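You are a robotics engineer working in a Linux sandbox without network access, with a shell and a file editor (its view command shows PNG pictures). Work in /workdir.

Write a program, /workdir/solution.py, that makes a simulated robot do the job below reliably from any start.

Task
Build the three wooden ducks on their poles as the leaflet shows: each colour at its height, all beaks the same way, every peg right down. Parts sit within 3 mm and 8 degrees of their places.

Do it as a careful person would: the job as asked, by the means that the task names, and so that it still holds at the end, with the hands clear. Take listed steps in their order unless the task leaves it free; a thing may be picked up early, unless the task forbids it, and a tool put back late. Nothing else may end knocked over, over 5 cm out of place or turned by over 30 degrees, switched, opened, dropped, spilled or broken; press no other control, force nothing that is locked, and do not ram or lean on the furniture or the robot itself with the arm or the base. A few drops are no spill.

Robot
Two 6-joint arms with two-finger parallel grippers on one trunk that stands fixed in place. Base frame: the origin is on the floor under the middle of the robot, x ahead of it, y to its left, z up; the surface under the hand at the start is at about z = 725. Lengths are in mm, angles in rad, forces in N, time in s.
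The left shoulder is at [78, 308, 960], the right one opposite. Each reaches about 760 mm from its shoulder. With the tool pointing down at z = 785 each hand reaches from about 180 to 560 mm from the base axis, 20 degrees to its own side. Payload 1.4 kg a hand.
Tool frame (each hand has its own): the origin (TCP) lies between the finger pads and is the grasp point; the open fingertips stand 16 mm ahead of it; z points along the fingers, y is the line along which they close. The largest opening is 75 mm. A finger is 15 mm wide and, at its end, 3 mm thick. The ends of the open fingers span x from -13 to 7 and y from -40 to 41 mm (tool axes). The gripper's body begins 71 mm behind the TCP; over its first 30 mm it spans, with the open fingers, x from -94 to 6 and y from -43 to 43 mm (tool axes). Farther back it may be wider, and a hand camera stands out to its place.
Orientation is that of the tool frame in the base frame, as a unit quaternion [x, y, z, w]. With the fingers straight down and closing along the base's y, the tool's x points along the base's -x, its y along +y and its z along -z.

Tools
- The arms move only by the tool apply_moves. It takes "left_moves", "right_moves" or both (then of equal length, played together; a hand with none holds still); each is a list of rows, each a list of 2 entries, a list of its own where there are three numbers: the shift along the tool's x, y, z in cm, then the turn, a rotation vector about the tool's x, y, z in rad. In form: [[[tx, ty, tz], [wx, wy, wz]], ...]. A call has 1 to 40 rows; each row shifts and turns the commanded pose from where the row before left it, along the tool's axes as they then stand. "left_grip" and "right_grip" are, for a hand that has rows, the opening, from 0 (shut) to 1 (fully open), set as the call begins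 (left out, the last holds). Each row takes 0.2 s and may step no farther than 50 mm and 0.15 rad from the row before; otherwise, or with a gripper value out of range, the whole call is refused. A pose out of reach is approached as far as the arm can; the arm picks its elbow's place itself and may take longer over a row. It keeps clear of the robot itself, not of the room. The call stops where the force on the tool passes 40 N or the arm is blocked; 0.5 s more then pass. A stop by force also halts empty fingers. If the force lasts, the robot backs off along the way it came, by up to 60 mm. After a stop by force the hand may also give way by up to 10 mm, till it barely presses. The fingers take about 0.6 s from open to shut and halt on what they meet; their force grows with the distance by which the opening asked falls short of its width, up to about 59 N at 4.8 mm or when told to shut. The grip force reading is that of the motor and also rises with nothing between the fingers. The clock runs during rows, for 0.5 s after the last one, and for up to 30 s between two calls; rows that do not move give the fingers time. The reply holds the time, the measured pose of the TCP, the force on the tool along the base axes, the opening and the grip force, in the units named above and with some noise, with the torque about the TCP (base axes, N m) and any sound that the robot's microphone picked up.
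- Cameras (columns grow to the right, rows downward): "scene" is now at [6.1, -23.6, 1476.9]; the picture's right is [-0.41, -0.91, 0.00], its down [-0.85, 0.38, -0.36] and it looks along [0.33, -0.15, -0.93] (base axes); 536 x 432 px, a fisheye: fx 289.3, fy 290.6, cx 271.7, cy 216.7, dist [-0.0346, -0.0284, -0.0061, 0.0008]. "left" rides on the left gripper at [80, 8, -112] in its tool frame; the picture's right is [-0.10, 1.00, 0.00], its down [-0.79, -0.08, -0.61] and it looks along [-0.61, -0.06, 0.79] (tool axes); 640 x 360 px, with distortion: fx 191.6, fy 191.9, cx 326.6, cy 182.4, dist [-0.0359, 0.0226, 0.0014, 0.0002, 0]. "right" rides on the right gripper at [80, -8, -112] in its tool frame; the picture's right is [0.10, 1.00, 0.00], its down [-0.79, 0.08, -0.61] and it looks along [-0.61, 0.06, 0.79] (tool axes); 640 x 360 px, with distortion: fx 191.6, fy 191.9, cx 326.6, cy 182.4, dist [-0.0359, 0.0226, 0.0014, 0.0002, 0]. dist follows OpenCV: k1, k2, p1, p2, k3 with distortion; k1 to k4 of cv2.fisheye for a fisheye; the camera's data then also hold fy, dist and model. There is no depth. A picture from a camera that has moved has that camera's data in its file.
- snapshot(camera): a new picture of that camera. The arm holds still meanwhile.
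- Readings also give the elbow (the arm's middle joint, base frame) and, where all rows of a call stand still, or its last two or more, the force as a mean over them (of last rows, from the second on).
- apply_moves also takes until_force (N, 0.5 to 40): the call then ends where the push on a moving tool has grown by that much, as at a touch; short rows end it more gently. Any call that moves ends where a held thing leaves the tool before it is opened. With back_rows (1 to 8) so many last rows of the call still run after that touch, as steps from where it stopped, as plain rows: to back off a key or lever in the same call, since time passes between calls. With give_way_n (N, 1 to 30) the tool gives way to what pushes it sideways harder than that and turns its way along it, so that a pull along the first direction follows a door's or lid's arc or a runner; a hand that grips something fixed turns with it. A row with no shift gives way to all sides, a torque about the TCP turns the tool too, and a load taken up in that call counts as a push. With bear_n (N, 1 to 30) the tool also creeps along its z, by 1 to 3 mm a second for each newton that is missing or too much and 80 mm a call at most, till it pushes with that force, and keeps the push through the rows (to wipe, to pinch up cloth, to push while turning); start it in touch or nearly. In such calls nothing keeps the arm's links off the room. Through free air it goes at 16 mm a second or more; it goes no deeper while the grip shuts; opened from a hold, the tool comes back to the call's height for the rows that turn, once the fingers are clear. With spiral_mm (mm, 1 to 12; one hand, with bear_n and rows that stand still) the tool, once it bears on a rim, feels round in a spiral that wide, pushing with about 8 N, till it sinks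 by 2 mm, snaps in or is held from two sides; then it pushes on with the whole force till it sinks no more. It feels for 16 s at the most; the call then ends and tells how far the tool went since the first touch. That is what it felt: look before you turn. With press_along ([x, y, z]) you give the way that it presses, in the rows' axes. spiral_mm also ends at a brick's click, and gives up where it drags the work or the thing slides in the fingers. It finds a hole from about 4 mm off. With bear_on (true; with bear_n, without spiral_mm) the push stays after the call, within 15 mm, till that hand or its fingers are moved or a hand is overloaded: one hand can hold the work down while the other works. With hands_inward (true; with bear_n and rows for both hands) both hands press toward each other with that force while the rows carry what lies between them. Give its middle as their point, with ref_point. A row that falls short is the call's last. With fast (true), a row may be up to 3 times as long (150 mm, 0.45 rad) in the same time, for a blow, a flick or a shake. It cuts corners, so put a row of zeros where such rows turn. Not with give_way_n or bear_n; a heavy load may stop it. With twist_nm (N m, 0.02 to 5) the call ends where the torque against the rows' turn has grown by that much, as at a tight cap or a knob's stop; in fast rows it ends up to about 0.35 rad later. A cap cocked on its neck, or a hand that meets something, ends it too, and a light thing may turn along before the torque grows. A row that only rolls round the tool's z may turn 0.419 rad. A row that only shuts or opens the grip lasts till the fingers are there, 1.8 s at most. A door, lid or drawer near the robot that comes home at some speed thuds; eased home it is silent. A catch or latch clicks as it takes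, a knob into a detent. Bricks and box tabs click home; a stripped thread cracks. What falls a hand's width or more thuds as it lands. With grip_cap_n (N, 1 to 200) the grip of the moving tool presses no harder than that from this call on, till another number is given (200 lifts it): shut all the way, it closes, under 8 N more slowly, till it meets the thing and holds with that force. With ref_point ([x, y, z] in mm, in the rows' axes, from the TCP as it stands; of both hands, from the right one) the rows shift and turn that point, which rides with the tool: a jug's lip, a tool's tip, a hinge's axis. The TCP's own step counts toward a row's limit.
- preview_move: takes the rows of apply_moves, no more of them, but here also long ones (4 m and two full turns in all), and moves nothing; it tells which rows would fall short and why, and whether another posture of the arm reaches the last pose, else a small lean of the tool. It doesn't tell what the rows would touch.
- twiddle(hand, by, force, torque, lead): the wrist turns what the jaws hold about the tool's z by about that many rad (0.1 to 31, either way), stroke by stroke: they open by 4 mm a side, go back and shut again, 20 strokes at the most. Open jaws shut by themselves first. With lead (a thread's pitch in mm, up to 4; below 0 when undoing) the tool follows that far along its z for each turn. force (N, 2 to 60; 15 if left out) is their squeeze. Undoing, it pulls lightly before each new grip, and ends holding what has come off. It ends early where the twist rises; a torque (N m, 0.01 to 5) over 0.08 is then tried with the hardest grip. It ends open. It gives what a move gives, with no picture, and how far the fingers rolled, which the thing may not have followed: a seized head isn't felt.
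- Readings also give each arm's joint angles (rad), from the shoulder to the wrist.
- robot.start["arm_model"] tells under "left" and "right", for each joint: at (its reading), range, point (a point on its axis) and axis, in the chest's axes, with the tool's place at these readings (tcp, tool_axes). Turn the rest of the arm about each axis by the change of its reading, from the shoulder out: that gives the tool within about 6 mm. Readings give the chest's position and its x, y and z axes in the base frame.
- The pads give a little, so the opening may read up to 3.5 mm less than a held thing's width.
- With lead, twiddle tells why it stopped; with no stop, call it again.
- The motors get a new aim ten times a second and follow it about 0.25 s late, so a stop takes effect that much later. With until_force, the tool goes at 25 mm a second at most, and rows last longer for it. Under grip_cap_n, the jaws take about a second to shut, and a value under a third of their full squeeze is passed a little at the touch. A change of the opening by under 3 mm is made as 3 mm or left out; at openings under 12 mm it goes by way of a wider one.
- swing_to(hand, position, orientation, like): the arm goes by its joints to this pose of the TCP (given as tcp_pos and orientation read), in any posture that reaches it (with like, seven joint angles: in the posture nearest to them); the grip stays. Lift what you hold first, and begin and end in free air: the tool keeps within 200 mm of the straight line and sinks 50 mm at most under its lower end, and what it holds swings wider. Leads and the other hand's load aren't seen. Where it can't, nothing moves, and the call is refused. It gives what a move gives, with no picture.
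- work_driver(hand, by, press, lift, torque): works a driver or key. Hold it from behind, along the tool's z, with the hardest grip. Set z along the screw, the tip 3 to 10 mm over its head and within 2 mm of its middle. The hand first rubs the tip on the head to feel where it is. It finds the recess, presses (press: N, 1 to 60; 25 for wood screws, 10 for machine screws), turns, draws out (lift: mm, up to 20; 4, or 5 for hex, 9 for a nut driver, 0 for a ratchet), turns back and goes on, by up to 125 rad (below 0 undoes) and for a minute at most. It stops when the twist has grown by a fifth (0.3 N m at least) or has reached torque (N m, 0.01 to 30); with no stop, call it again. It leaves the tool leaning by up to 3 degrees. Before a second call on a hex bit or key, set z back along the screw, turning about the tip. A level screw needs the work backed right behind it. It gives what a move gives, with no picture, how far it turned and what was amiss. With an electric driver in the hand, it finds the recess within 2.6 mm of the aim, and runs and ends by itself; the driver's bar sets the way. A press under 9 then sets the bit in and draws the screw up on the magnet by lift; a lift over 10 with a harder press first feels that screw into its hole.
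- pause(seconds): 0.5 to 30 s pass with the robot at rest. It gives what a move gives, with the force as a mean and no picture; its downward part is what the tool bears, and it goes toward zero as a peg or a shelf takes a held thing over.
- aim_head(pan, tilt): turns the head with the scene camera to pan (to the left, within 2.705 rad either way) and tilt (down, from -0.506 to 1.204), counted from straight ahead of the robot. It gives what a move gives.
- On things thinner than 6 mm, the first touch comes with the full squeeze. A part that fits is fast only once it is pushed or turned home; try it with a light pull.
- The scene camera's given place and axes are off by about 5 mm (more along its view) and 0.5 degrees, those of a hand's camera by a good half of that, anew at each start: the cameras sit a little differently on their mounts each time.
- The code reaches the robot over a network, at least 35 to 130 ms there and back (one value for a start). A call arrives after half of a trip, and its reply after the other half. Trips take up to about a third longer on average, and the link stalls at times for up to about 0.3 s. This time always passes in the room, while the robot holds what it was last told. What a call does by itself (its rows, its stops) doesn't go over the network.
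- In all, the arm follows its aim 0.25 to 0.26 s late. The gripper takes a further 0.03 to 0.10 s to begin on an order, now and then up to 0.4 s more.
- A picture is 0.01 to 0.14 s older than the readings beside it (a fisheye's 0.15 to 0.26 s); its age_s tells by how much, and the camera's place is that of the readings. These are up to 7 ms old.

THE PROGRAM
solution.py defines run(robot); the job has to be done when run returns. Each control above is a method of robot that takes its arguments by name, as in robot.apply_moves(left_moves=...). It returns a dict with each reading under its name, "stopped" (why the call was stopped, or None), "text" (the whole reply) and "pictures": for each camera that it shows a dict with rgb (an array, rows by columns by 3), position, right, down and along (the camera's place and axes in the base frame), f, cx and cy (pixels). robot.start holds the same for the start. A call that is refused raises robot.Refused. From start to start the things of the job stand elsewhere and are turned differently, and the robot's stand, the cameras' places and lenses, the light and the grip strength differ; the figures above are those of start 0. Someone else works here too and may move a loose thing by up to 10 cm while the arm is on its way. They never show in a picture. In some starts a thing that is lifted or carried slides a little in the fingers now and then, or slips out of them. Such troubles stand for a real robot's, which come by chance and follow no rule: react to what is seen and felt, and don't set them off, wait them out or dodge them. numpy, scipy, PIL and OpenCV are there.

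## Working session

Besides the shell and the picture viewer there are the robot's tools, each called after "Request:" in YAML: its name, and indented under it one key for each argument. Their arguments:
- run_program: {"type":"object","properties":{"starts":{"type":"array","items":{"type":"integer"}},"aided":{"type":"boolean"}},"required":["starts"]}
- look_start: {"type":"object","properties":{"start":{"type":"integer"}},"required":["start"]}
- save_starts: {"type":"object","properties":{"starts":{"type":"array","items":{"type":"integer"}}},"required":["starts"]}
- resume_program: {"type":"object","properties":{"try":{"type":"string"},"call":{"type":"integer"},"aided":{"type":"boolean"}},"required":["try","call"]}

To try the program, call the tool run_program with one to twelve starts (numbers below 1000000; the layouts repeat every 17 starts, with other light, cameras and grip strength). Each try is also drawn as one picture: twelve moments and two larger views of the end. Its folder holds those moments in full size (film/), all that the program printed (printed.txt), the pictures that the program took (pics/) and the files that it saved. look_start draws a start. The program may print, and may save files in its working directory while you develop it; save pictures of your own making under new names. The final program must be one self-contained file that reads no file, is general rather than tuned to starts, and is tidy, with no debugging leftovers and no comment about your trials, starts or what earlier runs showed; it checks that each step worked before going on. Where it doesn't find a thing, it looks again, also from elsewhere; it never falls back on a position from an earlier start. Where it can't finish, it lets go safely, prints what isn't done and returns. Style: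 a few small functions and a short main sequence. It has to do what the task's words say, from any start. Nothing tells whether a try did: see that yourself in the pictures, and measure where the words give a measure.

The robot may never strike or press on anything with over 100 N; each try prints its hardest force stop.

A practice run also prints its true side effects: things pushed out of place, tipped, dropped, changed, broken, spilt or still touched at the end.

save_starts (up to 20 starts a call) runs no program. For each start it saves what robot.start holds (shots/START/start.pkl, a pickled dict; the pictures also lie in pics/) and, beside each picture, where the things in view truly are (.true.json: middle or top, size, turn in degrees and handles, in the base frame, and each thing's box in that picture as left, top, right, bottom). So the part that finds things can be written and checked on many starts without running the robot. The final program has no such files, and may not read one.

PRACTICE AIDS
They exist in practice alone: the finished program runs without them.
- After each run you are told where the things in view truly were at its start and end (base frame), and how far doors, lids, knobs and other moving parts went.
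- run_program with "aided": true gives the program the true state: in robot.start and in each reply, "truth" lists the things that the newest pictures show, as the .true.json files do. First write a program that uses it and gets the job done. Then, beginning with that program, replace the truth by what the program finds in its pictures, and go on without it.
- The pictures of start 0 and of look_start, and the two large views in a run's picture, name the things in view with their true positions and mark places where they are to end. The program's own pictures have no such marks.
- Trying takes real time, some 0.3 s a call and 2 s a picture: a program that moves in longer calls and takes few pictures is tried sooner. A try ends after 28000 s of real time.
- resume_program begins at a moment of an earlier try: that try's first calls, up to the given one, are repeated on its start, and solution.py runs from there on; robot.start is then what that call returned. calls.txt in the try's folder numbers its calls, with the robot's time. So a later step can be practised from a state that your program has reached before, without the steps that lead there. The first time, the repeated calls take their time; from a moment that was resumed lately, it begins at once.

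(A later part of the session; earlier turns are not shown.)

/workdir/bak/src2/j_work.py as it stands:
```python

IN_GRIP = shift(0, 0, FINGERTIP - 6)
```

```bash
cd /workdir; cat src/j_work.py
```

```text
# ---------------------------------------------------------------- handling the parts

TOUCH, SQUEEZE, PRESS = 7, 55, 1.2
SEATED = 1.8, 0.15
PATIENCE = 14


def squared_up(pose, kind, grip):
    """A part's pose in the tool's frame, once the closing fingers have turned it flat and pushed it to the middle."""
    closing, middle = kind.grips[grip][:3, 1], apply(kind.grips[grip] @ IN_GRIP, 0 * X)
    if kind.round and abs(closing[2]) < 0.5:
        closing, middle = unit(pose[1, :3] * (1, 1, 0)), middle * Z
    middle_now = apply(pose, middle)
    squaring = Rotation.align_vectors([Y], [pose[:3, :3] @ closing])[0].as_rotvec()
    return shift(middle_now * (1, 0, 1)) @ turn(squaring) @ shift(-middle_now) @ pose


def strays(planned, pose, distance, angle):
    step = step_between(planned, pose)
    return np.linalg.norm(step[:3]) > distance or np.linalg.norm(step[3:]) > angle


def good_enough(cost, level):
    """The longer a plan has been extended, the more awkward a way will do."""
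    return cost < (2.5 + 1.5 * level if level < 2 else np.inf)


class Builder(Bench):
    """Takes up the parts, lays them down and sets them."""

    def pick(self, arm, part, skew, grip):
        """Grips a part and lifts it."""
        kind, planned = part.kind, part.middle()
        relative, width = kind.skewed(np.eye(4)[None])[0, skew] @ kind.grips[grip], kind.widths[grip]
        if kind.round:
            fixed = shift(-planned) @ part.where() @ relative

        def target(distance):
            """Round parts are gripped the same way however they turn out to be rolled."""
            if not kind.round:
                return backed_off(part.where() @ relative, distance)
            swing = Rotation.align_vectors([part.where()[:3, 2]], [(fixed @ inverse(relative))[:3, 2]])[0].as_rotvec()
            return backed_off(shift(part.middle()) @ turn(swing) @ fixed, distance)

        def look():
            if self.look([arm], part)[part] < MISSED:
                part.misses = DOUBTED
                raise Mishap(f"the {part.name} is not where it was")
            if strays(goal, target(0), 6, 0.2):
                raise Mishap(f"the {part.name} has moved")

        goal = target(0)
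        least = width + PICK_MARGIN + SKEW_MARGIN * abs(kind.skews[skew])
        opening = roomiest_opening(arm, np.array([goal, target(25), target(APPROACH)]), width, least, self.obstacles(part))
        arm.tried.append(goal)
        self.reach(arm, target(APPROACH), opening)
        look()
        back = arm.run_up(target(0), (target(25) - target(0))[:3, 3])
        arm.stroke(target(22), back, 0.8, 0.01)
        look()
        for attempt in range(5):
            arm.stroke(target(0), back, 0.6, 0.01)
            look()
            miss = step_between(target(0) @ IN_GRIP, arm.where() @ IN_GRIP)
            note("  grasp miss", miss[:3], np.degrees(miss[3:]))
            if np.linalg.norm(miss[:3]) < 2.0 + attempt / 2:
                break
            if np.linalg.norm(miss[:3]) > 12 or attempt == 4:
                raise Mishap(f"the fingers did not get to the {part.name}")
        arm.grip(0, grip_cap_n=TOUCH)
        arm.grip(0, grip_cap_n=SQUEEZE)
        note("  width", arm.width, width)
        if not -4.5 < arm.width - width < 2.5:
            part.misses = DOUBTED
            arm.grip(width + PICK_MARGIN)
            raise Mishap(f"the fingers did not close on the {part.name}")
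        self.belief.hang(part, arm)
        part.pose, part.seat, arm.hold = squared_up(part.pose, kind, grip), None, arm.width
        self.belief.loosen(part, np.array([0.6, 0.3, 0.6, 0.012, 0.03, 0.012]) * (1 + 6 * abs(kind.skews[skew])),
                           inverse(part.pose) @ IN_GRIP)
        self.belief.loosen(part, [0, 0, 0, 0, 0, 0.04 * kind.round])
        self.look([arm], part, least=0.65)
        arm.glide(shift(0, 0, LIFT) @ arm.where())

    def put_down(self, arm, part, stop, rest):
        """Lays the held part down at a stop, from which it comes to lie in a resting pose."""
        def lowest(pose):
            return apply(pose, part.shape.corners)[:, 2].min()

        goal = stop @ inverse(part.pose)
        arm.tried.append(goal)
        self.reach(arm, shift(0, 0, LIFT) @ goal)
        self.look([arm], part)
        tool = stop @ inverse(part.pose)
        if strays(goal, tool, 6, 0.15):
            raise Mishap(f"the {part.name} has slid in the fingers")
        arm.stroke(shift(0, 0, 12) @ tool, arm.run_up(tool, 20 * Z), 0.8)
        self.look([arm], part)
        arm.glide(shift(0, 0, lowest(stop) - 4 - lowest(part.where())) @ arm.where(), 3)
        self.look([arm], part)
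        note("  lowest", apply(part.where(), part.shape.corners)[:, 2].min())
        part.pose, part.parent = shift((part.where() - stop)[:3, 3] * (1, 1, 0)) @ rest, None
        self.belief.reset(part, [3, 3, 1, 0.03, 0.03, 0.05], shift(part.shape.centre))
        self.let_go(arm)
        part.misses = DOUBTED

    def lay_aside(self, arm, part):
        """Lays the held part down wherever there is room."""
        kind, obstacles = part.kind, self.obstacles()
        rests = np.vstack([free_rests(kind, self.felt.where(), obstacles, self.rng) for _ in range(5)])
        for height in (2, 5, 9, 15, 25):
            stops = kind.lowered(kind.skewed(rests), FELT_Z + height)
            costs = tool_costs(arm, stops @ inverse(part.pose), arm.width + 3, obstacles) + abs(kind.skews)
            if np.isfinite(costs.min()):
                best = np.unravel_index(costs.argmin(), costs.shape)
                return self.put_down(arm, part, stops[best], rests[best[0]])
        raise NoWay(f"there is no place to lay the {part.name} down")

    def let_go(self, arm):
        arm.grip(arm.width + RELEASE_MARGIN)
        arm.glide(backed_off(arm.where(), APPROACH))

    def post_lookout(self, arm, point, tools, base):
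        """Brings the other arm's camera where it sees a point, clear of an arm that works at these tool poses."""
        other = self.other(arm)
        middles, radii = robot_balls(arm, arm.joints_for(np.array(tools))[0], self.carried(arm, arm.width + RELEASE_MARGIN))
        obstacles = self.obstacles(balls=(middles.reshape(-1, 3), np.tile(radii + ARM_MARGIN, len(tools))))
        screens = self.obstacles(base, balls=(middles[0], radii))
        eye = (tools[0] @ arm.camera.pose)[:3, 3]
        for joints in itertools.islice(lookouts(other, point, eye, obstacles, screens, self.rng), 4):
            with contextlib.suppress(NoWay):
                self.follow_route(other, joints, 75)
                note("  lookout", other.camera.where()[:3, 3] - point, "own", eye - point)
                return [other, arm]
        note("  NO LOOKOUT")
        return [arm]

    def insert(self, arm, part, base, seat):
        """Sets the held part into its seat on a base."""
        peg = part.kind.peg

        def place():
            """The seat, turned halfway from how its base stands to how the leaflet has it."""
            pose = base.where() @ seat
            return pose @ turn(step_between(pose, self.stand.where() @ turn(Z, np.pi / 2))[3:] / 2)

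        def target(gap):
            return shift(0, 0, peg + gap) @ place() @ turn(Z, roll) @ inverse(part.pose)

        def offset():
            """From the place where the peg meets the hole to the part."""
            return (part.where() - base.where() @ seat)[:3, 3] - peg * Z

        def twist():
            return np.degrees(step_between(base.where() @ seat, part.where())[3:])

        def landing():
            """How far from where it should the peg would land."""
            return np.linalg.norm(offset() + offset()[2] * slant - search)

        def look():
            return self.look(eyes, part, *self.chain(base))

        def sunk(depth):
            return offset()[2] < -depth and np.linalg.norm(offset()[:2]) < 9

        def verify(scores):
            if scores[part] < 0.4 or scores[base] < MISSED:
                base.misses, part.misses = DOUBTED * (scores[base] < MISSED), part.misses + 1
                raise Mishap(f"the {part.name} or its seat is not where it should be")
            if strays(goal, place() @ inverse(part.pose), 10, 0.17):
                raise Mishap(f"the {part.name} has slid in the fingers, or its seat has moved")

        goal, roll = place() @ inverse(part.pose), 0
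        arm.tried.append(goal)
        self.reach(arm, target(LIFT - peg))
        eyes = self.post_lookout(arm, place()[:3, 3], [target(3), target(-peg), target(45), backed_off(target(-peg), APPROACH)], base)
        verify(look())
        give, drift = arm.give(apply(part.where(), 0 * X))
        slant, run_up = drift / -drift[2], give * 14 / drift[2]
        note("  drift", drift)
        arm.stroke(shift(-14 * slant) @ target(0), run_up)
        verify(look())
        for attempt, roll in enumerate((0, 0, 0, 0.15, -0.15, 0)):
            search = self.rng.normal(0, 0.25 * max(attempt - 1, 0), 3) * (1, 1, 0)
            self.settle(base)
            for k in range(8):
                arm.stroke(shift(search - 3.5 * slant) @ target(0), run_up, 0.6 if attempt + k < 2 else 0.35)
                if landing() < 0.7 + 0.1 * k and offset()[2] > 0.5:
                    verify(look())
                    if landing() < 0.8 + 0.1 * k:
                        break
            note("  hover", k, offset(), offset() + offset()[2] * slant, twist())
            arm.lean_on(give * (PRESS + offset()[2] / -drift[2]))
            note("    lean", offset())
            for radius, wiggle in ((2, 0), (3, 0.03), (3, 0.06)):
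                if not sunk(3.5):
                    caught = wiggle > 0 and sunk(0.9) and base is self.stand
                    arm.stir(shift(search) @ target(0), give * PRESS * (1 + caught), radius / (1 + caught), 1 + caught,
                             wiggle + 0.02 * caught, place()[:3, 3])
                    note("    stir", offset())
            for depth in (3.5, 2.5, 2.5):
                if sunk(depth):
                    arm.stir(shift(search) @ target(-peg), give * PRESS, 1.5, 2)
                    note("  pressed", offset())
                    arm.stir(arm.where(), give * 0.2, 1)
                self.shake(arm, base)
                scores = look()
                note("  seat", offset(), twist())
                if sunk(0.65 * peg) or not sunk(2.5):
                    break
            if sunk(0.4 * peg if min(scores[part], scores[base]) > SEEN else 0.6 * peg):
                return self.leave(arm, part, base, seat, eyes)
            arm.lean_on(1.6 * run_up)
            verify(scores)
        self.belief.loosen(part, [1, 1, 1, 0.01, 0.01, 0.05])
        self.belief.loosen(self.stand, [1, 1, 0, 0, 0, 0.01])
        raise Mishap(f"the {part.name} does not go in")

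    def leave(self, arm, part, base, seat, eyes):
        """Lets a part go in its seat and sees that it stays there, right down."""
        self.belief.hang(part, base)
        part.seat = seat
        self.settle(part)
        self.belief.loosen(part, [0, 0, 2, 0, 0, 0.03])
        self.let_go(arm)
        score = self.look(eyes, part)[part]
        note("  after %.2f" % score, step_between(seat, part.pose) * (1, 1, 1, 57, 57, 57))
        if score > SEEN and not strays(seat, part.pose, *SEATED):
            return self.settle(part)
        self.belief.hang(part, self.felt)
        part.seat, part.misses = None, DOUBTED

    def chain(self, thing):
        """A set part and the parts under it."""
        return [] if thing is self.stand else [thing] + self.chain(thing.parent)

    def shake(self, arm, base):
        """Allows for what a push does to the grip, the joints under it and the stand."""
        self.allow_slip(arm)
        for part in self.chain(base):
            self.belief.loosen(part, [0.15, 0.15, 0.1, 0.022, 0.022, 0.02])
        self.belief.loosen(self.stand, [0.4, 0.4, 0, 0, 0, 0.004])

    def settle(self, thing):
        """Left alone, the parts stand upright on their shoulders; only their turn in the holes stays."""
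        for part in self.chain(thing):
            part.pose = part.seat @ turn(Z, np.clip(heading(inverse(part.seat) @ part.pose), -0.07, 0.07))
            self.belief.reset(part, [0.2, 0.2, 0.2, 0.003, 0.003, 0.02])

    def count_in(self):
        """Counts as set each loose part that is seen right down in its seat."""
        for name, base, seat in self.open_seats():
            for part in self.loose(name):
                for twin in part.kind.twins:
                    if part.parent not in self.arms and not strays(base.where() @ seat, part.where() @ twin, *SEATED):
                        self.belief.hang(part, base)
                        part.pose, part.seat = part.pose @ twin, seat
                        self.settle(part)
                        return self.count_in()

    def loose(self, name):
        return [part for part in self.parts if part.name == name and part.pose is not None and part.seat is None]

    def take_up(self, plan, parts):
        """Picks the one of these parts that is the easiest to bring to the plan's seat; failing that, in any grip."""
        for level in range(5):
            (cost, *how), part = min(((plan.best_pick(p.where(), self.obstacles(p)), p) for p in parts), key=lambda row: row[0][0])
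            if good_enough(cost, level):
                arm, skew, grip = how
                note("PICK", part.name, arm.name, "cost %.1f level %d skew %.2f" % (cost, level, part.kind.skews[skew]),
                     "at", part.kind.grips[grip][:3, 3], "z", (part.where() @ part.kind.grips[grip])[:3, 2], "call", self.robot.calls)
                self.pick(arm, part, skew, grip)
                return part
            if level < 3:
                plan.extend(free_rests(plan.kind, self.felt.where(), plan.obstacles, self.rng))
            else:
                plan.held = {arm: np.minimum(costs, 10) for arm, costs in plan.held.items()}
        for part in parts:
            part.misses = DOUBTED
        raise NoWay(f"the {parts[0].name} cannot be brought to its place")

    def bring(self, name, base, seat):
        """Takes a part of this name one stage on: to its seat, or to a place where it can be gripped better."""
        parts, held = self.loose(name), [part for arm in self.arms for part in self.on(arm)]
        if held and (held[0] not in parts or held[0].misses >= DOUBTED):
            return self.lay_aside(held[0].parent, held[0])
        if not parts:
            raise Mishap(f"no {name} was found")
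        plan = Plan(self.arms, parts[0].kind, base.where() @ seat, self.obstacles(*parts[:len(parts) == 1], under=base))
        part = held[0] if held else self.take_up(plan, parts)
        arm, plan.obstacles = part.parent, self.obstacles(under=base)
        for level in range(4):
            costs = plan.stop_costs(arm, inverse(part.pose)[None], arm.width + 1)[:, 0]
            if good_enough(costs.min() - 2, level):
                break
            plan.extend(free_rests(plan.kind, self.felt.where(), plan.obstacles, self.rng))
        else:
            return self.lay_aside(arm, part)
        best = costs.argmin()
        note("TO", best, "cost %.1f" % costs[best], plan.stops[best][:3, 3], "z", (plan.stops[best] @ inverse(part.pose))[:3, 2], "call", self.robot.calls)
        if plan.rests[best] is not None:
            return self.put_down(arm, part, plan.stops[best], plan.rests[best])
        self.belief.spin(part, inverse(part.kind.twins[best]))
        self.insert(arm, part, base, seat)

    def recover(self):
        """After a mishap: notes what has left the fingers, and lifts the hands clear."""
        reply, halted = self.robot.pause(seconds=0.5), any(arm.halted for arm in self.arms)
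        for arm in self.arms:
            arm.read(reply)
            if halted:
                arm.swing(arm.joints_for(shift(0, 0, 8) @ arm.where())[0])
            for part in self.on(arm):
                if arm.width < arm.hold - 5:
                    self.lose(part)
                    arm.grip(40)
            if self.felt.pose is not None and min(self.obstacles().gaps(*robot_balls(arm, arm.joints, self.carried(arm)))) < 10:
                arm.glide(shift(0, 0, 30) @ arm.where() if self.on(arm) else backed_off(arm.where(), 30))
        for part in self.parts:
            if part.seat is not None:
                self.settle(part)

    def work(self):
        """Does the next piece of the work; tells whether all is done and has been seen so."""
        if self.felt.pose is None:
            self.find_stand()
        self.find_parts()
        self.count_in()
        if self.open_seats():
            self.bring(*self.open_seats()[0])
            return False
        self.check(self.parts)
        return not self.open_seats()

    def withdraw(self):
        """Lays down what is still held and takes the hands away."""
        for arm in self.arms:
            for part in self.on(arm):
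                self.lay_aside(arm, part)
            self.park(arm)
        return True

    def persist(self, step):
        """Repeats a step, through mishaps, till it is done or no more parts get set."""
        most, idle, troubled = 0, 0, False
        while idle < PATIENCE:
            try:
                if troubled:
                    self.recover()
                troubled = False
                if step():
                    return
            except (Mishap, self.robot.Refused) as mishap:
                print(f"Trying again: {mishap}")
                note("MISHAP", mishap, "call", self.robot.calls)
                troubled = True
            count = sum(part.seat is not None for part in self.parts)
            most, idle = max(most, count), 0 if count > most else idle + 1
            for arm in self.arms * (idle == 0):
                arm.tried = []


def run(robot):
    builder = Builder(robot)
    for arm in builder.arms:
        arm.swing(arm.joints)
        arm.play([arm.parking])
    builder.persist(builder.work)
    builder.persist(builder.withdraw)
    for name, _, _ in builder.open_seats():
        print(f"Not done: the {name} and what goes on it")
```

```bash
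cd /workdir; cat src/i_bench.py
```

```text
# ---------------------------------------------------------------- the robot at its bench

DUCKS = (("red", "short pole", STAND_HOLES[2]), ("blue", "middle pole", STAND_HOLES[0]), ("yellow", "long pole", STAND_HOLES[1]))
GROUND = box(np.arange(-195, 126, 30), np.arange(-450, 451, 30), [10])
IN_GRIP = shift(0, 0, FINGERTIP - 6)
ROLLS = np.radians((np.arange(0, 90, 3) + 45) % 90 - 45)
ARM_MARGIN = 8.0
SEEN, MISSED, DOUBTED = 0.55, 0.25, 2


def note(*words):
    pass


class Part(Thing):
    """A part of the kit; it has a seat once it is set. While it is lost it has no pose, but a ghost in its last place."""

    def __init__(self, sort, tint):
        super().__init__(f"{tint} body" if sort == "body" else sort, KINDS[sort].shape)
        self.kind, self.tints = KINDS[sort], (tint, "orange" if sort == "head" else tint)
        self.seat, self.ghost, self.rolls = None, None, 0

    def depth_bias(self, camera):
        return 0.04 if self.parent and self.parent is camera.parent else 0.008


class Bench:
    """The robot's two arms and all that it knows about the things before it."""

    def __init__(self, robot):
        self.robot, self.belief, self.rng = robot, Belief(), np.random.default_rng(0)
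        self.arms = [Arm(robot, self.belief, "left", 1), Arm(robot, self.belief, "right", -1)]
        self.felt, self.stand, self.views = Thing("felt", FELT), Thing("stand", STAND), []
        self.racks = [Thing("rack", RACK, shift(place), self.felt) for place in RACKS_ON_BOARD]
        self.bounds = [Thing("trunk and sides", ROOM, np.eye(4)),
                       Thing("leaflet and side benches", SURROUNDS, np.eye(4), self.felt)]
        self.clutter = Thing("clutter", CLUTTER, np.eye(4), self.felt)
        self.parts = ([Part(pole, "wood") for _, pole, _ in DUCKS[::-1]] + [Part("body", tint) for tint, _, _ in DUCKS]
                      + [Part("head", "white") for _ in DUCKS] + [Part("neck", "wood") for _ in DUCKS])

    def things(self):
        """What stands on the board or near it, as far as its place is known."""
        return [self.stand] + self.racks + [part for part in self.parts if part.pose is not None]

    def lost(self):
        return [part for part in self.parts if part.pose is None]

    def ghosts(self):
        return [part.ghost for part in self.lost() if part.ghost]

    def falls(self):
        """Where the lost parts were last known to be."""
        return np.array([ghost.middle() for ghost in self.ghosts()]).reshape(-1, 3)

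    def on(self, parent):
        """The parts that an arm holds, or that are set on a thing."""
        return [part for part in self.parts if part.parent is parent]

    def obstacles(self, *without, balls=None, wary=False, under=None):
        """What a hand has to keep clear of; it may come near the top of a rod under the part that it sets."""
        things = [t for t in self.things() if t not in without and t.parent not in self.arms]
        if under in self.parts and under.kind.round:
            things[things.index(under)] = Thing("rod", under.shape, shift(-28 * Z) @ under.where())
        return Obstacles(self.felt.where(), things + self.bounds + self.ghosts() + [self.clutter] * wary, balls)

    def hands(self):
        return [thing for arm in self.arms for thing in arm.fingers + [arm.palm]]

    def other(self, arm):
        return self.arms[arm is self.arms[0]]

    def carried(self, arm, opening=0):
        """Balls, in the tool's frame, that cover a hand and what it holds."""
        return np.vstack([hand_balls(arm.side, max(arm.width, opening))] + [shape_balls(p.shape, p.pose) for p in self.on(arm)])

    def travel(self, arm, joints, opening=None):
        """Takes an arm to a posture by a clear way, and the other arm out of the way first."""
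        self.park(self.other(arm))
        self.follow_route(arm, joints, opening)

    def park(self, arm):
        """Takes an arm out of the way, after the other one if that bars its way."""
        if abs(arm.joints - arm.parking).max() > 0.2:
            try:
                self.follow_route(arm, arm.parking)
            except NoWay:
                for mover in (self.other(arm), arm):
                    self.follow_route(mover, mover.parking)

    def follow_route(self, arm, joints, opening=None):
        other = self.other(arm)
        middles, radii = robot_balls(other, other.joints, self.carried(other))
        obstacles = self.obstacles(balls=(middles, radii + ARM_MARGIN), wary=len(self.lost()) > 8)
        route = find_route(arm, joints, self.carried(arm, opening or 0), obstacles, self.rng)
        arm.play([q for q in route for _ in range(2)], opening)
        arm.sag, arm.sway = np.zeros(6), None
        self.allow_slip(arm)

    def reach(self, arm, pose, opening=None):
        self.travel(arm, arm.joints_for(pose)[0], opening)

    def allow_slip(self, arm, share=1.0):
        for part in self.on(arm):
            self.belief.loosen(part, share * np.array([0.4, 0.05, 0.4, 0.002, 0.02, 0.002]), inverse(part.pose) @ IN_GRIP)

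    def fit(self, extra, coarse=False):
        """Fits what is known to the newest pictures; tells how well, and how much of each thing, they then show."""
        fixed, solids = [self.felt, self.stand] + self.racks, self.things() + self.hands()
        links = [self.belief.seen_from(view.camera, self.felt)[1][3:] for view in self.views]
        if coarse or max(np.diag(link @ self.belief.cov @ link.T).max() for link in links) > 0.006 ** 2:
            self.belief.absorb(self.views, fixed, solids, by_felt=True)
        outlines = self.belief.absorb(self.views, [self.felt] + self.things() + list(extra), solids)
        return ({thing: agreement(seen) for thing, seen in outlines.items()},
                {thing: sum(outline.shown()[1].sum() for outline in seen) for thing, seen in outlines.items()})

    def second_guess(self, thing, before):
        """Goes back to an earlier state and allows for a greater error in a thing that fits badly."""
        if thing is self.felt:
            self.belief.restore(before)
            for view in self.views:
                self.belief.loosen(view.camera.parent, np.r_[[0.008] * 6, [0] * 6, [3] * 3, [0.004] * 3])
        elif thing is self.stand or thing.seat is not None:
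            self.belief.restore(before)
            self.belief.loosen(thing, [4, 4, 0, 0, 0, 0.03] if thing is self.stand else [0.5, 0.5, 3, 0.06, 0.06, 0.05])
        else:
            held = thing.parent in self.arms
            pivot = thing.parent.where() @ IN_GRIP @ turn(X, np.pi / 2) if held else shift(thing.middle())
            rolling = thing.kind.round and abs(pivot[:3, 2] @ thing.where()[:3, 2]) > 0.9
            angles = np.zeros(1) if rolling else degrees(-50, 51, 2)
            pose = best_nearby(self.views, thing.shape, thing.where() @ thing.kind.flips, pivot, angles)
            moved = thing.pose @ inverse(thing.where()) @ pose
            self.belief.restore(before)
            thing.pose = moved
            self.belief.loosen(thing, [1, 1, 0.5, 0.02, 0.02, 0.03], inverse(pose) @ pivot)

    def unroll(self, part, views):
        """Turns a rod about its axis till its square pegs fit these pictures and the last ones."""
        blockers = [(t.shape, t.where(), t.blur) for t in self.things() if t is not part]
        part.rolls = 0.75 * part.rolls + np.sum([[peg_fit(view, part.shape, pose, view.hands + blockers) for view in views]
                                                 for pose in part.where() @ turn(Z, ROLLS)], 1)
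        best = part.rolls.argmax()
        if abs(ROLLS[best]) > 0.1 and part.rolls[best] > 1.1 * part.rolls[0] + 0.05:
            note("      roll", part.name, "%.0f" % np.degrees(ROLLS[best]), "%.2f -> %.2f" % (part.rolls[0], part.rolls[best]))
            self.belief.spin(part, turn(Z, ROLLS[best]))
            self.belief.loosen(part, [0.2, 0.2, 0, 0, 0, 0.04])
            part.rolls = np.roll(part.rolls, -best)

    def look(self, arms, *watched, extra=(), least=0.4):
        """Takes a picture with each of these arms, learns from them and tells how well they show each thing.
        A watched thing that fits badly is sought nearby, where it has to show at least so well."""
        self.views = [arm.photograph() for arm in arms]
        self.belief.loosen(self.stand, [0.1, 0.1, 0, 0, 0, 0.0007])
        before = self.belief.copy()
        scores, amounts = self.fit(extra)
        for thing in (self.felt, self.stand, *watched):
            if scores[thing] < 0.68:
                kept = self.belief.copy()
                self.second_guess(thing, before)
                start, (again, more) = self.belief.copy(), self.fit(extra, thing in (self.felt, self.stand))
                note("      again", thing.name, "%.2f -> %.2f" % (scores[thing], again[thing]), "%d -> %d" % (amounts[thing], more[thing]))
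                if (again[thing] > max(scores[thing] + 0.1, least) and more[thing] > 1.15 * amounts[thing]
                        and np.nansum([again[t] - scores[t] for t in scores]) > 0):
                    before, scores, amounts = start, again, more
                else:
                    self.belief.restore(kept)
        for view in self.views:
            view.pose, view.hands = view.camera.where(), [(t.shape, t.where(), t.blur) for t in self.hands()]
        for part in self.parts:
            if part in watched and part.kind.round and part.seat is None and scores[part] > 0.4:
                self.unroll(part, self.views)
        for thing in self.things():
            near = min(np.linalg.norm(thing.middle() - view.pose[:3, 3]) for view in self.views) < 350
            thing.misses = 0 if scores[thing] > SEEN else thing.misses + (near and scores[thing] < MISSED)
        return scores

    def survey(self, points, *watched):
        """Looks down on points of the room, from a new side each time; gives the pictures."""
        views, seen, count = [], np.zeros(len(points)), 2 + len(points) // 30
        left = round(count * np.mean(points[:, 1] > 0))
        for arm in self.arms[:1] * left + self.arms[1:] * (count - left):
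            needs = np.exp(-seen) * (1 + 3 * ramp(arm.side * points[:, 1], -50, 50))
            postures = overlooks(arm, points, needs, [v.pose[:3, 3] for v in views], self.obstacles(wary=True), self.rng)
            for joints in itertools.islice(postures, 4):
                with contextlib.suppress(NoWay):
                    self.travel(arm, joints, None if self.on(arm) else 75)
                    self.look([arm], *watched, extra=[] if self.on(arm) else arm.fingers)
                    views += self.views
                    blockers = [(t.shape, t.where(), 0) for t in self.things() if t not in watched]
                    seen += clarity(views[-1].pose, points) * views[-1].clear(points, blockers)
                    break
        return views

    def find_stand(self):
        """Finds the stand with the head's camera, and the felt too if it is not known yet."""
        for pan, tilt in ((0, 1.1), (0.25, 1.0), (-0.25, 1.0), (0, 0.85)):
            self.robot.aim_head(pan=pan, tilt=tilt)
            self.robot.pause(seconds=0.5)
            view, belief = View(self.robot.snapshot(camera="scene")["pictures"]["scene"]), Belief()
            view.camera, felt = Thing("camera", None, view.pose), Thing("felt", FELT, find_block(view, FELT_Z, FELT))
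            stand = Thing("stand", STAND, None if felt.pose is None else find_block(view, FELT_Z + 15, STAND, felt.pose))
            if stand.pose is not None:
                belief.reset(felt, [8, 8, 0, 0, 0, 0.03])
                belief.reset(stand, [8, 8, 0, 0, 0, 0.05])
                belief.absorb([view], [felt, stand], [stand], by_felt=True)
                if self.felt.pose is None:
                    self.felt.pose = felt.pose
                    self.belief.reset(self.felt, [1, 1, 0, 0, 0, 0.003])
                self.stand.pose, self.stand.misses = self.felt.pose @ inverse(felt.pose) @ stand.pose, 0
                self.belief.reset(self.stand, [4, 4, 0, 0, 0, 0.02])
                return
        raise Mishap("the board with the stand was not found")

    def seek(self, views, least):
        """Seeks the lost parts in pictures; gives the spots where one may lie that shows less clearly than least."""
        places, found, spots = resting_places(self.felt.where(), [self.stand] + self.racks, self.falls()), [], []
        for name, alike in itertools.groupby(self.lost(), lambda part: part.name):
            alike = list(alike)
            finder = Finder(views, self.felt.where(), self.things(), alike[0])
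            holes = [rack.where() @ shift(0, y, RACK_HEIGHT) for rack in self.racks for y in RACK_HOLES if "pole" in name]
            holes += [base.where() @ seat for wanted, base, seat in self.open_seats() if wanted == name and self.ghosts()]
            fits = [finder.refine(pose) for pose in holes]
            if sum(score > 0.72 for score, _ in fits) < len(alike):
                fits += [finder.refine(pose) for pose in itertools.islice(finder.guesses(places), 9 * len(alike) + 3)]
            fits += [finder.refine(finder.flipped(pose)) for score, pose in fits if score > 0.5 and not finder.kind.round]
            found += [(score, pose, alike, finder) for score, pose in fits if score > 0.3]
        for score, pose, alike, finder in sorted(found, key=lambda row: -row[0]):
            if alike and finder.fits_in(pose, self.things()):
                if score > least:
                    part = alike.pop()
                    part.pose, part.misses, part.rolls = pose, DOUBTED * (score < SEEN), 0
                    self.belief.reset(part, [1, 1, 0.7, 0.02, 0.02, 0.04], shift(part.shape.centre))
                    if part.kind.round:
                        self.unroll(part, finder.sights(part.middle()[None])[0])
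                    note("  found", part.name, "%.2f" % score, part.middle(), "%.2f" % part.pose[2, 2])
                else:
                    spots.append(apply(pose, alike[0].shape.centre))
        return np.array(spots[:3 * len(self.lost())]).reshape(-1, 3)

    def lose(self, part):
        """Forgets where a part is, and all that is set on it."""
        for above in self.on(part):
            self.lose(above)
        note("  LOST", part.name)
        drop = (FELT_Z - part.middle()[2]) * (part.parent in self.arms)
        part.ghost = Thing("ghost", part.shape, shift(0, 0, drop) @ part.where())
        part.pose = part.parent = part.seat = None

    def check(self, things):
        """Looks at things again, and gives up those that are not where they should be."""
        for thing in things:
            thing.misses = DOUBTED
        for thing in things:
            for _ in range(2):
                if thing.misses >= DOUBTED and thing.pose is not None:
                    self.survey(thing.middle()[None], thing)
                if thing is self.stand and thing.misses >= DOUBTED:
                    for arm in self.arms:
                        self.park(arm)
                    self.find_stand()
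                    self.survey(thing.middle()[None])
                    break
                if thing.misses > DOUBTED + 1:
                    break
            if thing.misses >= DOUBTED and thing.pose is not None and thing is not self.stand:
                self.lose(thing)

    def find_parts(self):
        """Makes sure of the things in doubt and seeks the lost parts: near where they were, then all over the bench."""
        ground, views, points = apply(self.felt.where(), GROUND), [], None
        for least in (0.58, 0.45, 0.58, 0.45, 0.42):
            self.check([t for t in self.things() if t.misses >= DOUBTED and t not in self.racks and t.parent not in self.arms])
            if self.lost():
                if points is None:
                    points = np.vstack([ground[(cdist(ground[:, :2], self.falls()[:, :2]) < 130).any(1)], self.falls()])
                views += self.survey(points if len(points) else ground)
                spots = self.seek(views, least)
                points = spots if least > 0.5 else ground

    def open_seats(self):
        """The seats that are free, in the leaflet's order: the name of the part, its base and the seat on that."""
        seats = []
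        for tint, pole, y in DUCKS:
            base, seat = self.stand, shift(0, y, STAND_HEIGHT) @ turn(Z, np.pi / 2)
            for level, name in enumerate((pole, f"{tint} body", "neck", "head")):
                if not (above := [part for part in self.on(base) if part.name == name]):
                    seats.append((level, name, base, seat))
                    break
                base, seat = above[0], above[0].kind.socket
        return [row[1:] for row in sorted(seats, key=lambda row: row[0])]
```

```bash
cd /workdir; cat src/g_plan.py
```

```text
# ---------------------------------------------------------------- how parts are gripped and passed on

def degrees(*limits):
    return np.radians(np.arange(*limits))


def grips(centre, closing, down, angles, depth, width, cost=0.0):
    """Tool poses in a part's frame, either way round, whose fingertips reach depth beyond a centre."""
    rows = []
    for angle, way in itertools.product(angles, (1, -1)):
        along = turn(closing, angle)[:3, :3] @ down
        pose = shift(centre + (depth - FINGERTIP) * along)
        pose[:3, :3] = np.c_[np.cross(way * closing, along), way * closing, along]
        rows.append((pose, width, cost))
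    return rows


class Kind:
    """A sort of part, with its frame in its lower joint.

    peg: how deep that joint is; socket: where the next part sits on it; rests: how it may be laid down;
    pitches: how else it may come to lie, in degrees; twins: the turns that change nothing;
    skews: how far it may be rolled as it is gripped or laid down; flips: the turns after which it looks much the same."""

    def __init__(self, shape, peg, socket, grip_rows, rests, pitches=(), twins=(np.eye(4),)):
        self.shape, self.peg, self.socket, self.rests = shape, peg, shift(socket), np.array(rests)
        self.twins, self.round = np.array(twins), len(twins) > 1
        self.grips, self.widths, self.costs = (np.array(column) for column in zip(*grip_rows))
        self.skews = np.zeros(1) if self.round else degrees(-30, 31, 15)
        self.flips = shift(shape.centre) @ turn(X, [0] if self.round else [0, np.pi]) @ shift(-shape.centre)
        yaws = turn(Z, degrees(0, 180 if self.round else 360, 7.5))
        self.lies = ([yaws[:12:4], yaws @ ON_LEFT] if self.round
                     else [yaws @ lie for lie in (UPRIGHT, ON_LEFT, ON_RIGHT, *turn(Y, np.radians(pitches)))])

    def skewed(self, poses):
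        """The poses, each rolled about the part's long axis by each of the skews."""
        return poses[:, None] @ shift(self.shape.centre) @ turn(X, self.skews) @ shift(-self.shape.centre)

    def bars_joint(self, grip_poses, widths):
        """Which grips put a finger under the part's lower joint."""
        mouths = apply(inverse(grip_poses), -3 * Z[None])[:, 0]
        gaps = [FINGERS[s].distance(mouths - np.multiply.outer(widths, s * Y / 2)) for s in FINGERS]
        return (abs(grip_poses[:, 2, 1]) > 0.7) & (np.minimum(*gaps) < 13)

    def lowered(self, poses, level):
        """The poses, moved up or down till the part's lowest corner is at a level."""
        return shift((level - apply(poses, self.shape.corners)[..., 2].min(-1))[..., None] * Z) @ poses


def rod_kind(diameter, length, peg, heights):
    """A rod is best gripped low, from the side, and so that its top stays clear of the palm."""
    top = length - 2 * peg
    flips, rows = (np.eye(4), shift(0, 0, top) @ turn(X, np.pi)), []
    for height, lean, depth in itertools.product(heights, np.radians((-50, -35, 15, 25, 35, 45, 55, 65, 75)), (7, 1.5)):
        grip = shift(0, 0, height) @ leaning(0, lean) @ shift(0, 0, depth - FINGERTIP)
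        if PALM.distance(apply(inverse(grip), (top + peg) * Z)) > 12:
            cost = min(abs(lean - 0.8), 1) + (7 - depth) / 20 + (height - heights[0]) / 40
            rows += [(flip @ yaw @ grip, diameter, cost) for flip in flips for yaw in turn(Z, degrees(0, 360, 15))]
    rows += grips(top / 2 * Z, Z, X, degrees(0, 360, 15), 3, length, 1) * (length < 60)
    twins = [flip @ quarter for flip in flips for quarter in turn(Z, degrees(0, 360, 90))]
    return Kind(rod_shape(diameter, length, peg), peg, top * Z, rows, ON_LEFT @ turn(Z, degrees(0, 360, 15)), twins=twins)


UPRIGHT, ON_LEFT, ON_RIGHT = turn(X, (0, -np.pi / 2, np.pi / 2))
BODY_GRIPS = ([row for x, z, cost in ((0, 12, 0), (0, 15, 0.1), (0, 18.5, 0.4), (-16, 12, 0.3), (18, 12, 0.3))
               for row in grips(np.array([x, 0, z]), Y, -Z, degrees(-50, 51, 10), 6, 21.8, cost)]
              + [row for (x, step), way in itertools.product(((-5, 20), (8, 20), (21, 10), (25, 10)), (Y, -Y))
                 for row in grips(np.array([x, 0, 11.65]), Z, way, degrees(-50, 51, step), 2, 23.3, max(x / 20 - 1, 0))])
HEAD_GRIPS = (grips(np.array([0, 0, 10.5]), Y, -Z, degrees(-50, 51, 10), 5, 17.8)
              + grips(np.array([0, 0, 15]), Y, -Z, degrees(-50, 51, 10), 3.5, 17.8, 0.5)
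              + grips(np.array([0, 0, 9]), Y, Z, degrees(-110, 111, 20), 5, 17.8, 0.7)
              + grips(np.array([8.1, 0, 9]), X, -Z, degrees(-180, 180, 10), 4, 44.2, 0.2)
              + [row for way in (Y, -Y) for row in grips(np.array([0, 0, 9.8]), Z, way, degrees(-50, 51, 20), 2, 19.6)])
KINDS = {"body": Kind(BODY, POLE_PEG, NECK_HOLE, BODY_GRIPS, [UPRIGHT, ON_LEFT, ON_RIGHT], [174]),
         "head": Kind(HEAD, NECK_PEG, 0 * Z, HEAD_GRIPS, [UPRIGHT, UPRIGHT, ON_LEFT, ON_RIGHT], [180, -80, -131]),
         "neck": rod_kind(14, 56, NECK_PEG, [21]),
         "short pole": rod_kind(16, 94, POLE_PEG, [54]),
         "middle pole": rod_kind(16, 124, POLE_PEG, [56, 84]),
         "long pole": rod_kind(16, 154, POLE_PEG, [68, 90, 114])}
PICK_MARGIN, SKEW_MARGIN, RELEASE_MARGIN = 18.0, 30.0, 12.0
APPROACH, LIFT = 50.0, 38.0
CAMERA_SIGHT = np.array([-0.55, 0, 0.835])


def backed_off(tools, distance):
    """Tool poses drawn back from a grip and upward, along the fingers' planes."""
    closing = tools[..., :3, 1]
    return shift(distance * unit(Z - closing * closing[..., 2:] - tools[..., :3, 2])) @ tools


def tool_costs(arm, tools, openings, obstacles):
    """How awkward it is to have the tool at poses, to back off and to rise from them; inf where it can't."""
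    table = np.c_[tools.reshape(-1, 16), np.broadcast_to(openings, tools.shape[:-2]).reshape(-1)]
    _, first, back = np.unique(table.round(3) @ np.sqrt(np.arange(2, 19)), return_index=True, return_inverse=True)
    shape, tools, openings = tools.shape[:-2], table[first, :16].reshape(-1, 4, 4), table[first, 16]
    costs = np.full(len(tools), np.inf)
    for opening in np.unique(openings):
        index = np.flatnonzero(openings == opening)
        balls = np.vstack([hand_balls(arm.side, opening), hand_balls(arm.side, max(opening - PICK_MARGIN, 0))[:12]])
        index = index[(tools[index, 2, None, :3] @ balls[:, :3].T)[:, 0].min(1) + tools[index, 2, 3] > TABLE_Z]
        worst = np.zeros(len(index))
        for move in (lambda t: t, lambda t: backed_off(t, APPROACH), lambda t: shift(0, 0, LIFT) @ t):
            if len(index):
                joints, room = arm.joints_for(move(tools[index]))
                index, worst, joints, room = (a[room > 0.04] for a in (index, worst, joints, room))
            if len(index):
                ground, gap = obstacles.gaps(*robot_balls(arm, joints, balls))
                worst = np.maximum(worst, 1.5 * ramp(room, 0.3, 0.04) ** 2 + 2 * ramp(gap, 22, 3) ** 2 + ramp(ground, 2, 0))
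                index, worst = (a[(gap > 3) & (ground > 0)] for a in (index, worst))
        costs[index] = worst
    for tried in arm.tried:
        costs += 1.5 * ramp(np.linalg.norm((tools - tried) * (1, 1, 1, 0.01), axis=(1, 2)), 0.7, 0.2)
    return costs[back].reshape(shape)


def roomiest_opening(arm, tools, width, least, obstacles):
    """The opening that leaves the fingers as much room to a part of a width as to the things round it."""
    openings, joints = np.linspace(least, min(width + 50, 75), 6), arm.joints_for(tools)[0]
    gaps = np.array([obstacles.gaps(*robot_balls(arm, joints, hand_balls(arm.side, opening))) for opening in openings])
    ground, gap = np.minimum.accumulate(gaps.min(-1)).T
    return openings[(np.minimum(gap, (openings - width) / 2) - 100 * (ground < min(ground[0], 3) - 0.5)).argmax()]


class Plan:
    """The ways by which a part of a kind can reach its seat: straight, or laid down and gripped anew on the way.

    stops are poses to which a held part may be taken, and values what is left to do from each."""

    def __init__(self, arms, kind, seat, obstacles):
        self.arms, self.kind, self.obstacles = arms, kind, obstacles
        self.stops = shift(0, 0, kind.peg / 2) @ seat @ kind.twins
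        self.values, self.rests = np.zeros(len(kind.twins)), [None] * len(kind.twins)
        self.held = {arm: self.stop_costs(arm, kind.grips, kind.widths).min(0) + kind.costs for arm in arms}

    def stop_costs(self, arm, grip_poses, widths, first=0):
        """What is left to do, for each stop from the first on and each grip, if the held part is taken there."""
        tools, seats = self.stops[first:, None] @ grip_poses, max(len(self.kind.twins) - first, 0)
        costs, sight = tool_costs(arm, tools, widths + 6, self.obstacles), tools[:seats, :, :3, :3] @ CAMERA_SIGHT
        costs[:seats] += np.where(self.kind.bars_joint(grip_poses, widths), np.inf, 0.7 * sight[..., 1] ** 2 + sight[..., 2] ** 2)
        return costs + self.values[first:, None]

    def pick_costs(self, arm, poses, obstacles, skews):
        """What is left to do, for each pose of a lying part, skew and grip."""
        kind, useful = self.kind, np.isfinite(self.held[arm])
        tools = kind.skewed(poses)[:, skews, None] @ kind.grips[useful]
        skew = abs(kind.skews[skews, None])
        costs = np.full(tools.shape[:2] + useful.shape, np.inf)
        costs[..., useful] = (tool_costs(arm, tools, kind.widths[useful] + PICK_MARGIN + SKEW_MARGIN * skew, obstacles)
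                              + self.held[arm][useful] + 3 * skew + 2 * abs(tools[..., 2, 1]))
        return costs

    def best_pick(self, pose, obstacles):
        """The cost, arm, skew and grip of the best way to take up a part."""
        costs = np.array([self.pick_costs(arm, pose[None], obstacles, slice(None))[0] for arm in self.arms])
        arm, skew, grip = np.unravel_index(costs.argmin(), costs.shape)
        return costs.min(), self.arms[arm], skew, grip

    def extend(self, rests):
        """Adds the best of these resting poses as stops on the way."""
        kind, first = self.kind, len(self.stops)
        values = 1.5 + np.min([self.pick_costs(arm, rests, self.obstacles, kind.skews == 0).min((1, 2))
                               for arm in self.arms], 0)
        best = [k for k in np.argsort(values)[:7000 // len(kind.grips)] if np.isfinite(values[k])]
        if best:
            self.stops = np.vstack([self.stops, *kind.lowered(kind.skewed(rests[best]), FELT_Z + 2)])
            self.values = np.r_[self.values, (values[best, None] + abs(kind.skews)).reshape(-1)]
            self.rests += [rests[k] for k in best for _ in kind.skews]
            for arm in self.arms:
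                self.held[arm] = np.minimum(self.held[arm], self.stop_costs(arm, kind.grips, kind.widths, first).min(0) + kind.costs)


def free_rests(kind, board, obstacles, rng):
    """Random resting poses on the front of the felt, with room round them."""
    count = 70000 // len(kind.grips)
    places = shift(rng.uniform((-130, -380, 0), (0, 380, 0), (count, 3))) @ turn(Z, rng.uniform(-np.pi, np.pi, count))
    poses = board @ places @ kind.rests[rng.integers(len(kind.rests), size=count)] @ shift(-kind.shape.centre)
    poses = kind.lowered(poses, FELT_Z)
    balls = shape_balls(kind.shape, np.eye(4))
    middles = apply(poses, balls[:, :3])
    inside = (abs(apply(inverse(board), middles)[..., :2]) < (125, 385)).all((1, 2))
    return poses[inside & (obstacles.gaps(middles, balls[:, 3])[1] > 18)]


def lookouts(arm, point, eye, obstacles, screens, rng, count=4000):
    """Postures, best first, from which an arm's camera sees a point from the side, across the sight of another eye."""
    bearing, pitch, distance = rng.uniform((-2.4, 0.1, 160), (2.4, 0.6, 330), (count, 3)).T
    sight = np.c_[np.cos(bearing) * np.cos(pitch), np.sin(bearing) * np.cos(pitch), -np.sin(pitch)]
    tools = leaning(bearing + rng.uniform(-0.8, 0.8, count), rng.uniform(1.05, 1.4, count) - pitch)
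    tools = shift(point - sight * distance[:, None] - tools[:, :3, :3] @ arm.camera.pose[:3, 3]) @ tools
    right, down, ahead = apply(inverse(tools @ arm.camera.pose), point[None])[:, 0].T
    joints, room = arm.joints_for(tools)
    costs = 2 * (sight @ unit(point - eye)) ** 2 + distance / 150 + (right / ahead) ** 2 / 2 + pitch / 2
    usable = (room > 0.1) & (tools[:, 0, 3] > 200) & (abs(down / ahead + 0.35) < 0.25)
    lines = point - sight[usable, None] * np.linspace(30, distance[usable], 25, axis=1)[..., None]
    whole, outer = (screens.gaps(part, 0)[1] for part in (lines, lines[:, 3:]))
    joints, costs = joints[usable][whole > 5], (costs[usable] + 1.5 * ramp(outer, 25, 5))[whole > 5]
    return (joints[k] for k in np.argsort(costs)[:700] if is_free(arm, joints[k], obstacles))


def is_free(arm, joints, obstacles):
    return min(obstacles.gaps(*robot_balls(arm, joints, hand_balls(arm.side, 75)))) > 25


def clarity(cameras, points):
    """How well hand cameras at these poses would show points from above, past their own fingers (0 to 1)."""
    right, down, ahead = np.moveaxis(apply(inverse(cameras), points), -1, 0)
    sight = points - cameras[..., None, :3, 3]
    distance = np.linalg.norm(sight, axis=-1)
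    free = (abs(right) < 1.45 * ahead) & (down > -0.8 * ahead) & (down < np.where(abs(right) > ahead, 0.6, -0.25) * ahead)
    return free * ramp(distance + ahead, 900, 400) * ramp(-sight[..., 2] / distance, 0.3, 0.7)


def overlooks(arm, points, needs, eyes, obstacles, rng, count=5000):
    """Postures, best first, from which an arm's camera shows the points that need it most, away from earlier eyes."""
    x, y, z, yaw, lean = rng.uniform((220, -100, 830, -1.8, -0.5), (620, 560, 1020, 1.8, 0.7), (count, 5)).T
    tools = shift(np.c_[x, arm.side * y, z]) @ leaning(yaw, lean)
    joints, room = arm.joints_for(tools)
    joints, cameras = joints[room > 0.1], tools[room > 0.1] @ arm.camera.pose
    gains = clarity(cameras, points) @ needs * ramp(cdist(cameras[:, :3, 3], [0 * X] + eyes).min(1), 0, 120)
    return (joints[k] for k in np.argsort(-gains) if is_free(arm, joints[k], obstacles))


def find_route(arm, goal, balls, obstacles, rng):
    """Postures from the arm's own to a goal, with straight legs between them that keep clear of everything."""
    ends = np.array([arm.joints, goal])
    end_balls, radii = robot_balls(arm, ends, balls)
    end_gaps = np.minimum(*obstacles.gaps(end_balls, radii))

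    @functools.lru_cache(None)
    def clear(a, b):
        leg = np.linspace(nodes[a], nodes[b], 2 + int(abs(nodes[a] - nodes[b]).max() / 0.03))
        middles = robot_balls(arm, leg, balls)[0]
        away = np.linalg.norm(middles[:, None] - end_balls, axis=-1).max(-1)
        return (np.minimum(*obstacles.gaps(middles, radii)) > np.minimum(25, (end_gaps - 2 + 0.15 * np.maximum(away - 20, 0)).min(1))).all()

    nodes, near = list(ends), ([0], [1])
    for spread in (0, 0.1, 0.25, 0.1, 0.25, 0.5):
        for end, numbers in zip(ends, near):
            pose = tool_pose(arm.side, end)
            inward = unit(unit((shoulder(arm.side) - pose[:3, 3]) * (1, 1, 0)) - 2 * pose[:3, 2] * (1, 1, 0))
            for up, back in ((40, 0), (90, 0), (150, 0), (220, 0), (20, 70), (80, 70), (160, 70), (80, 150), (200, 150), (120, -50)):
                joints, room = solve_joints(arm.side, shift(up * Z + back * inward) @ pose)
                joints = joints + rng.normal(0, spread, 6)
                if room > -0.3 and tool_pose(arm.side, joints)[0, 3] > 180:
                    numbers.append(len(nodes))
                    nodes.append(np.clip(joints, JOINT_LOW + 0.05, JOINT_HIGH - 0.05))
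        routes = sorted(([0, a, b, 1] for a in near[0] for b in near[1]),
                        key=lambda r: np.linalg.norm(np.diff([nodes[k] for k in r], axis=0), axis=1).sum())
        for _, a, b, _ in routes:
            if clear(0, a) and clear(b, 1) and clear(a, b):
                return [nodes[k] for k in dict.fromkeys((0, a, b, 1))][1:]
    raise NoWay(f"the {arm.name} arm finds no clear way")
```

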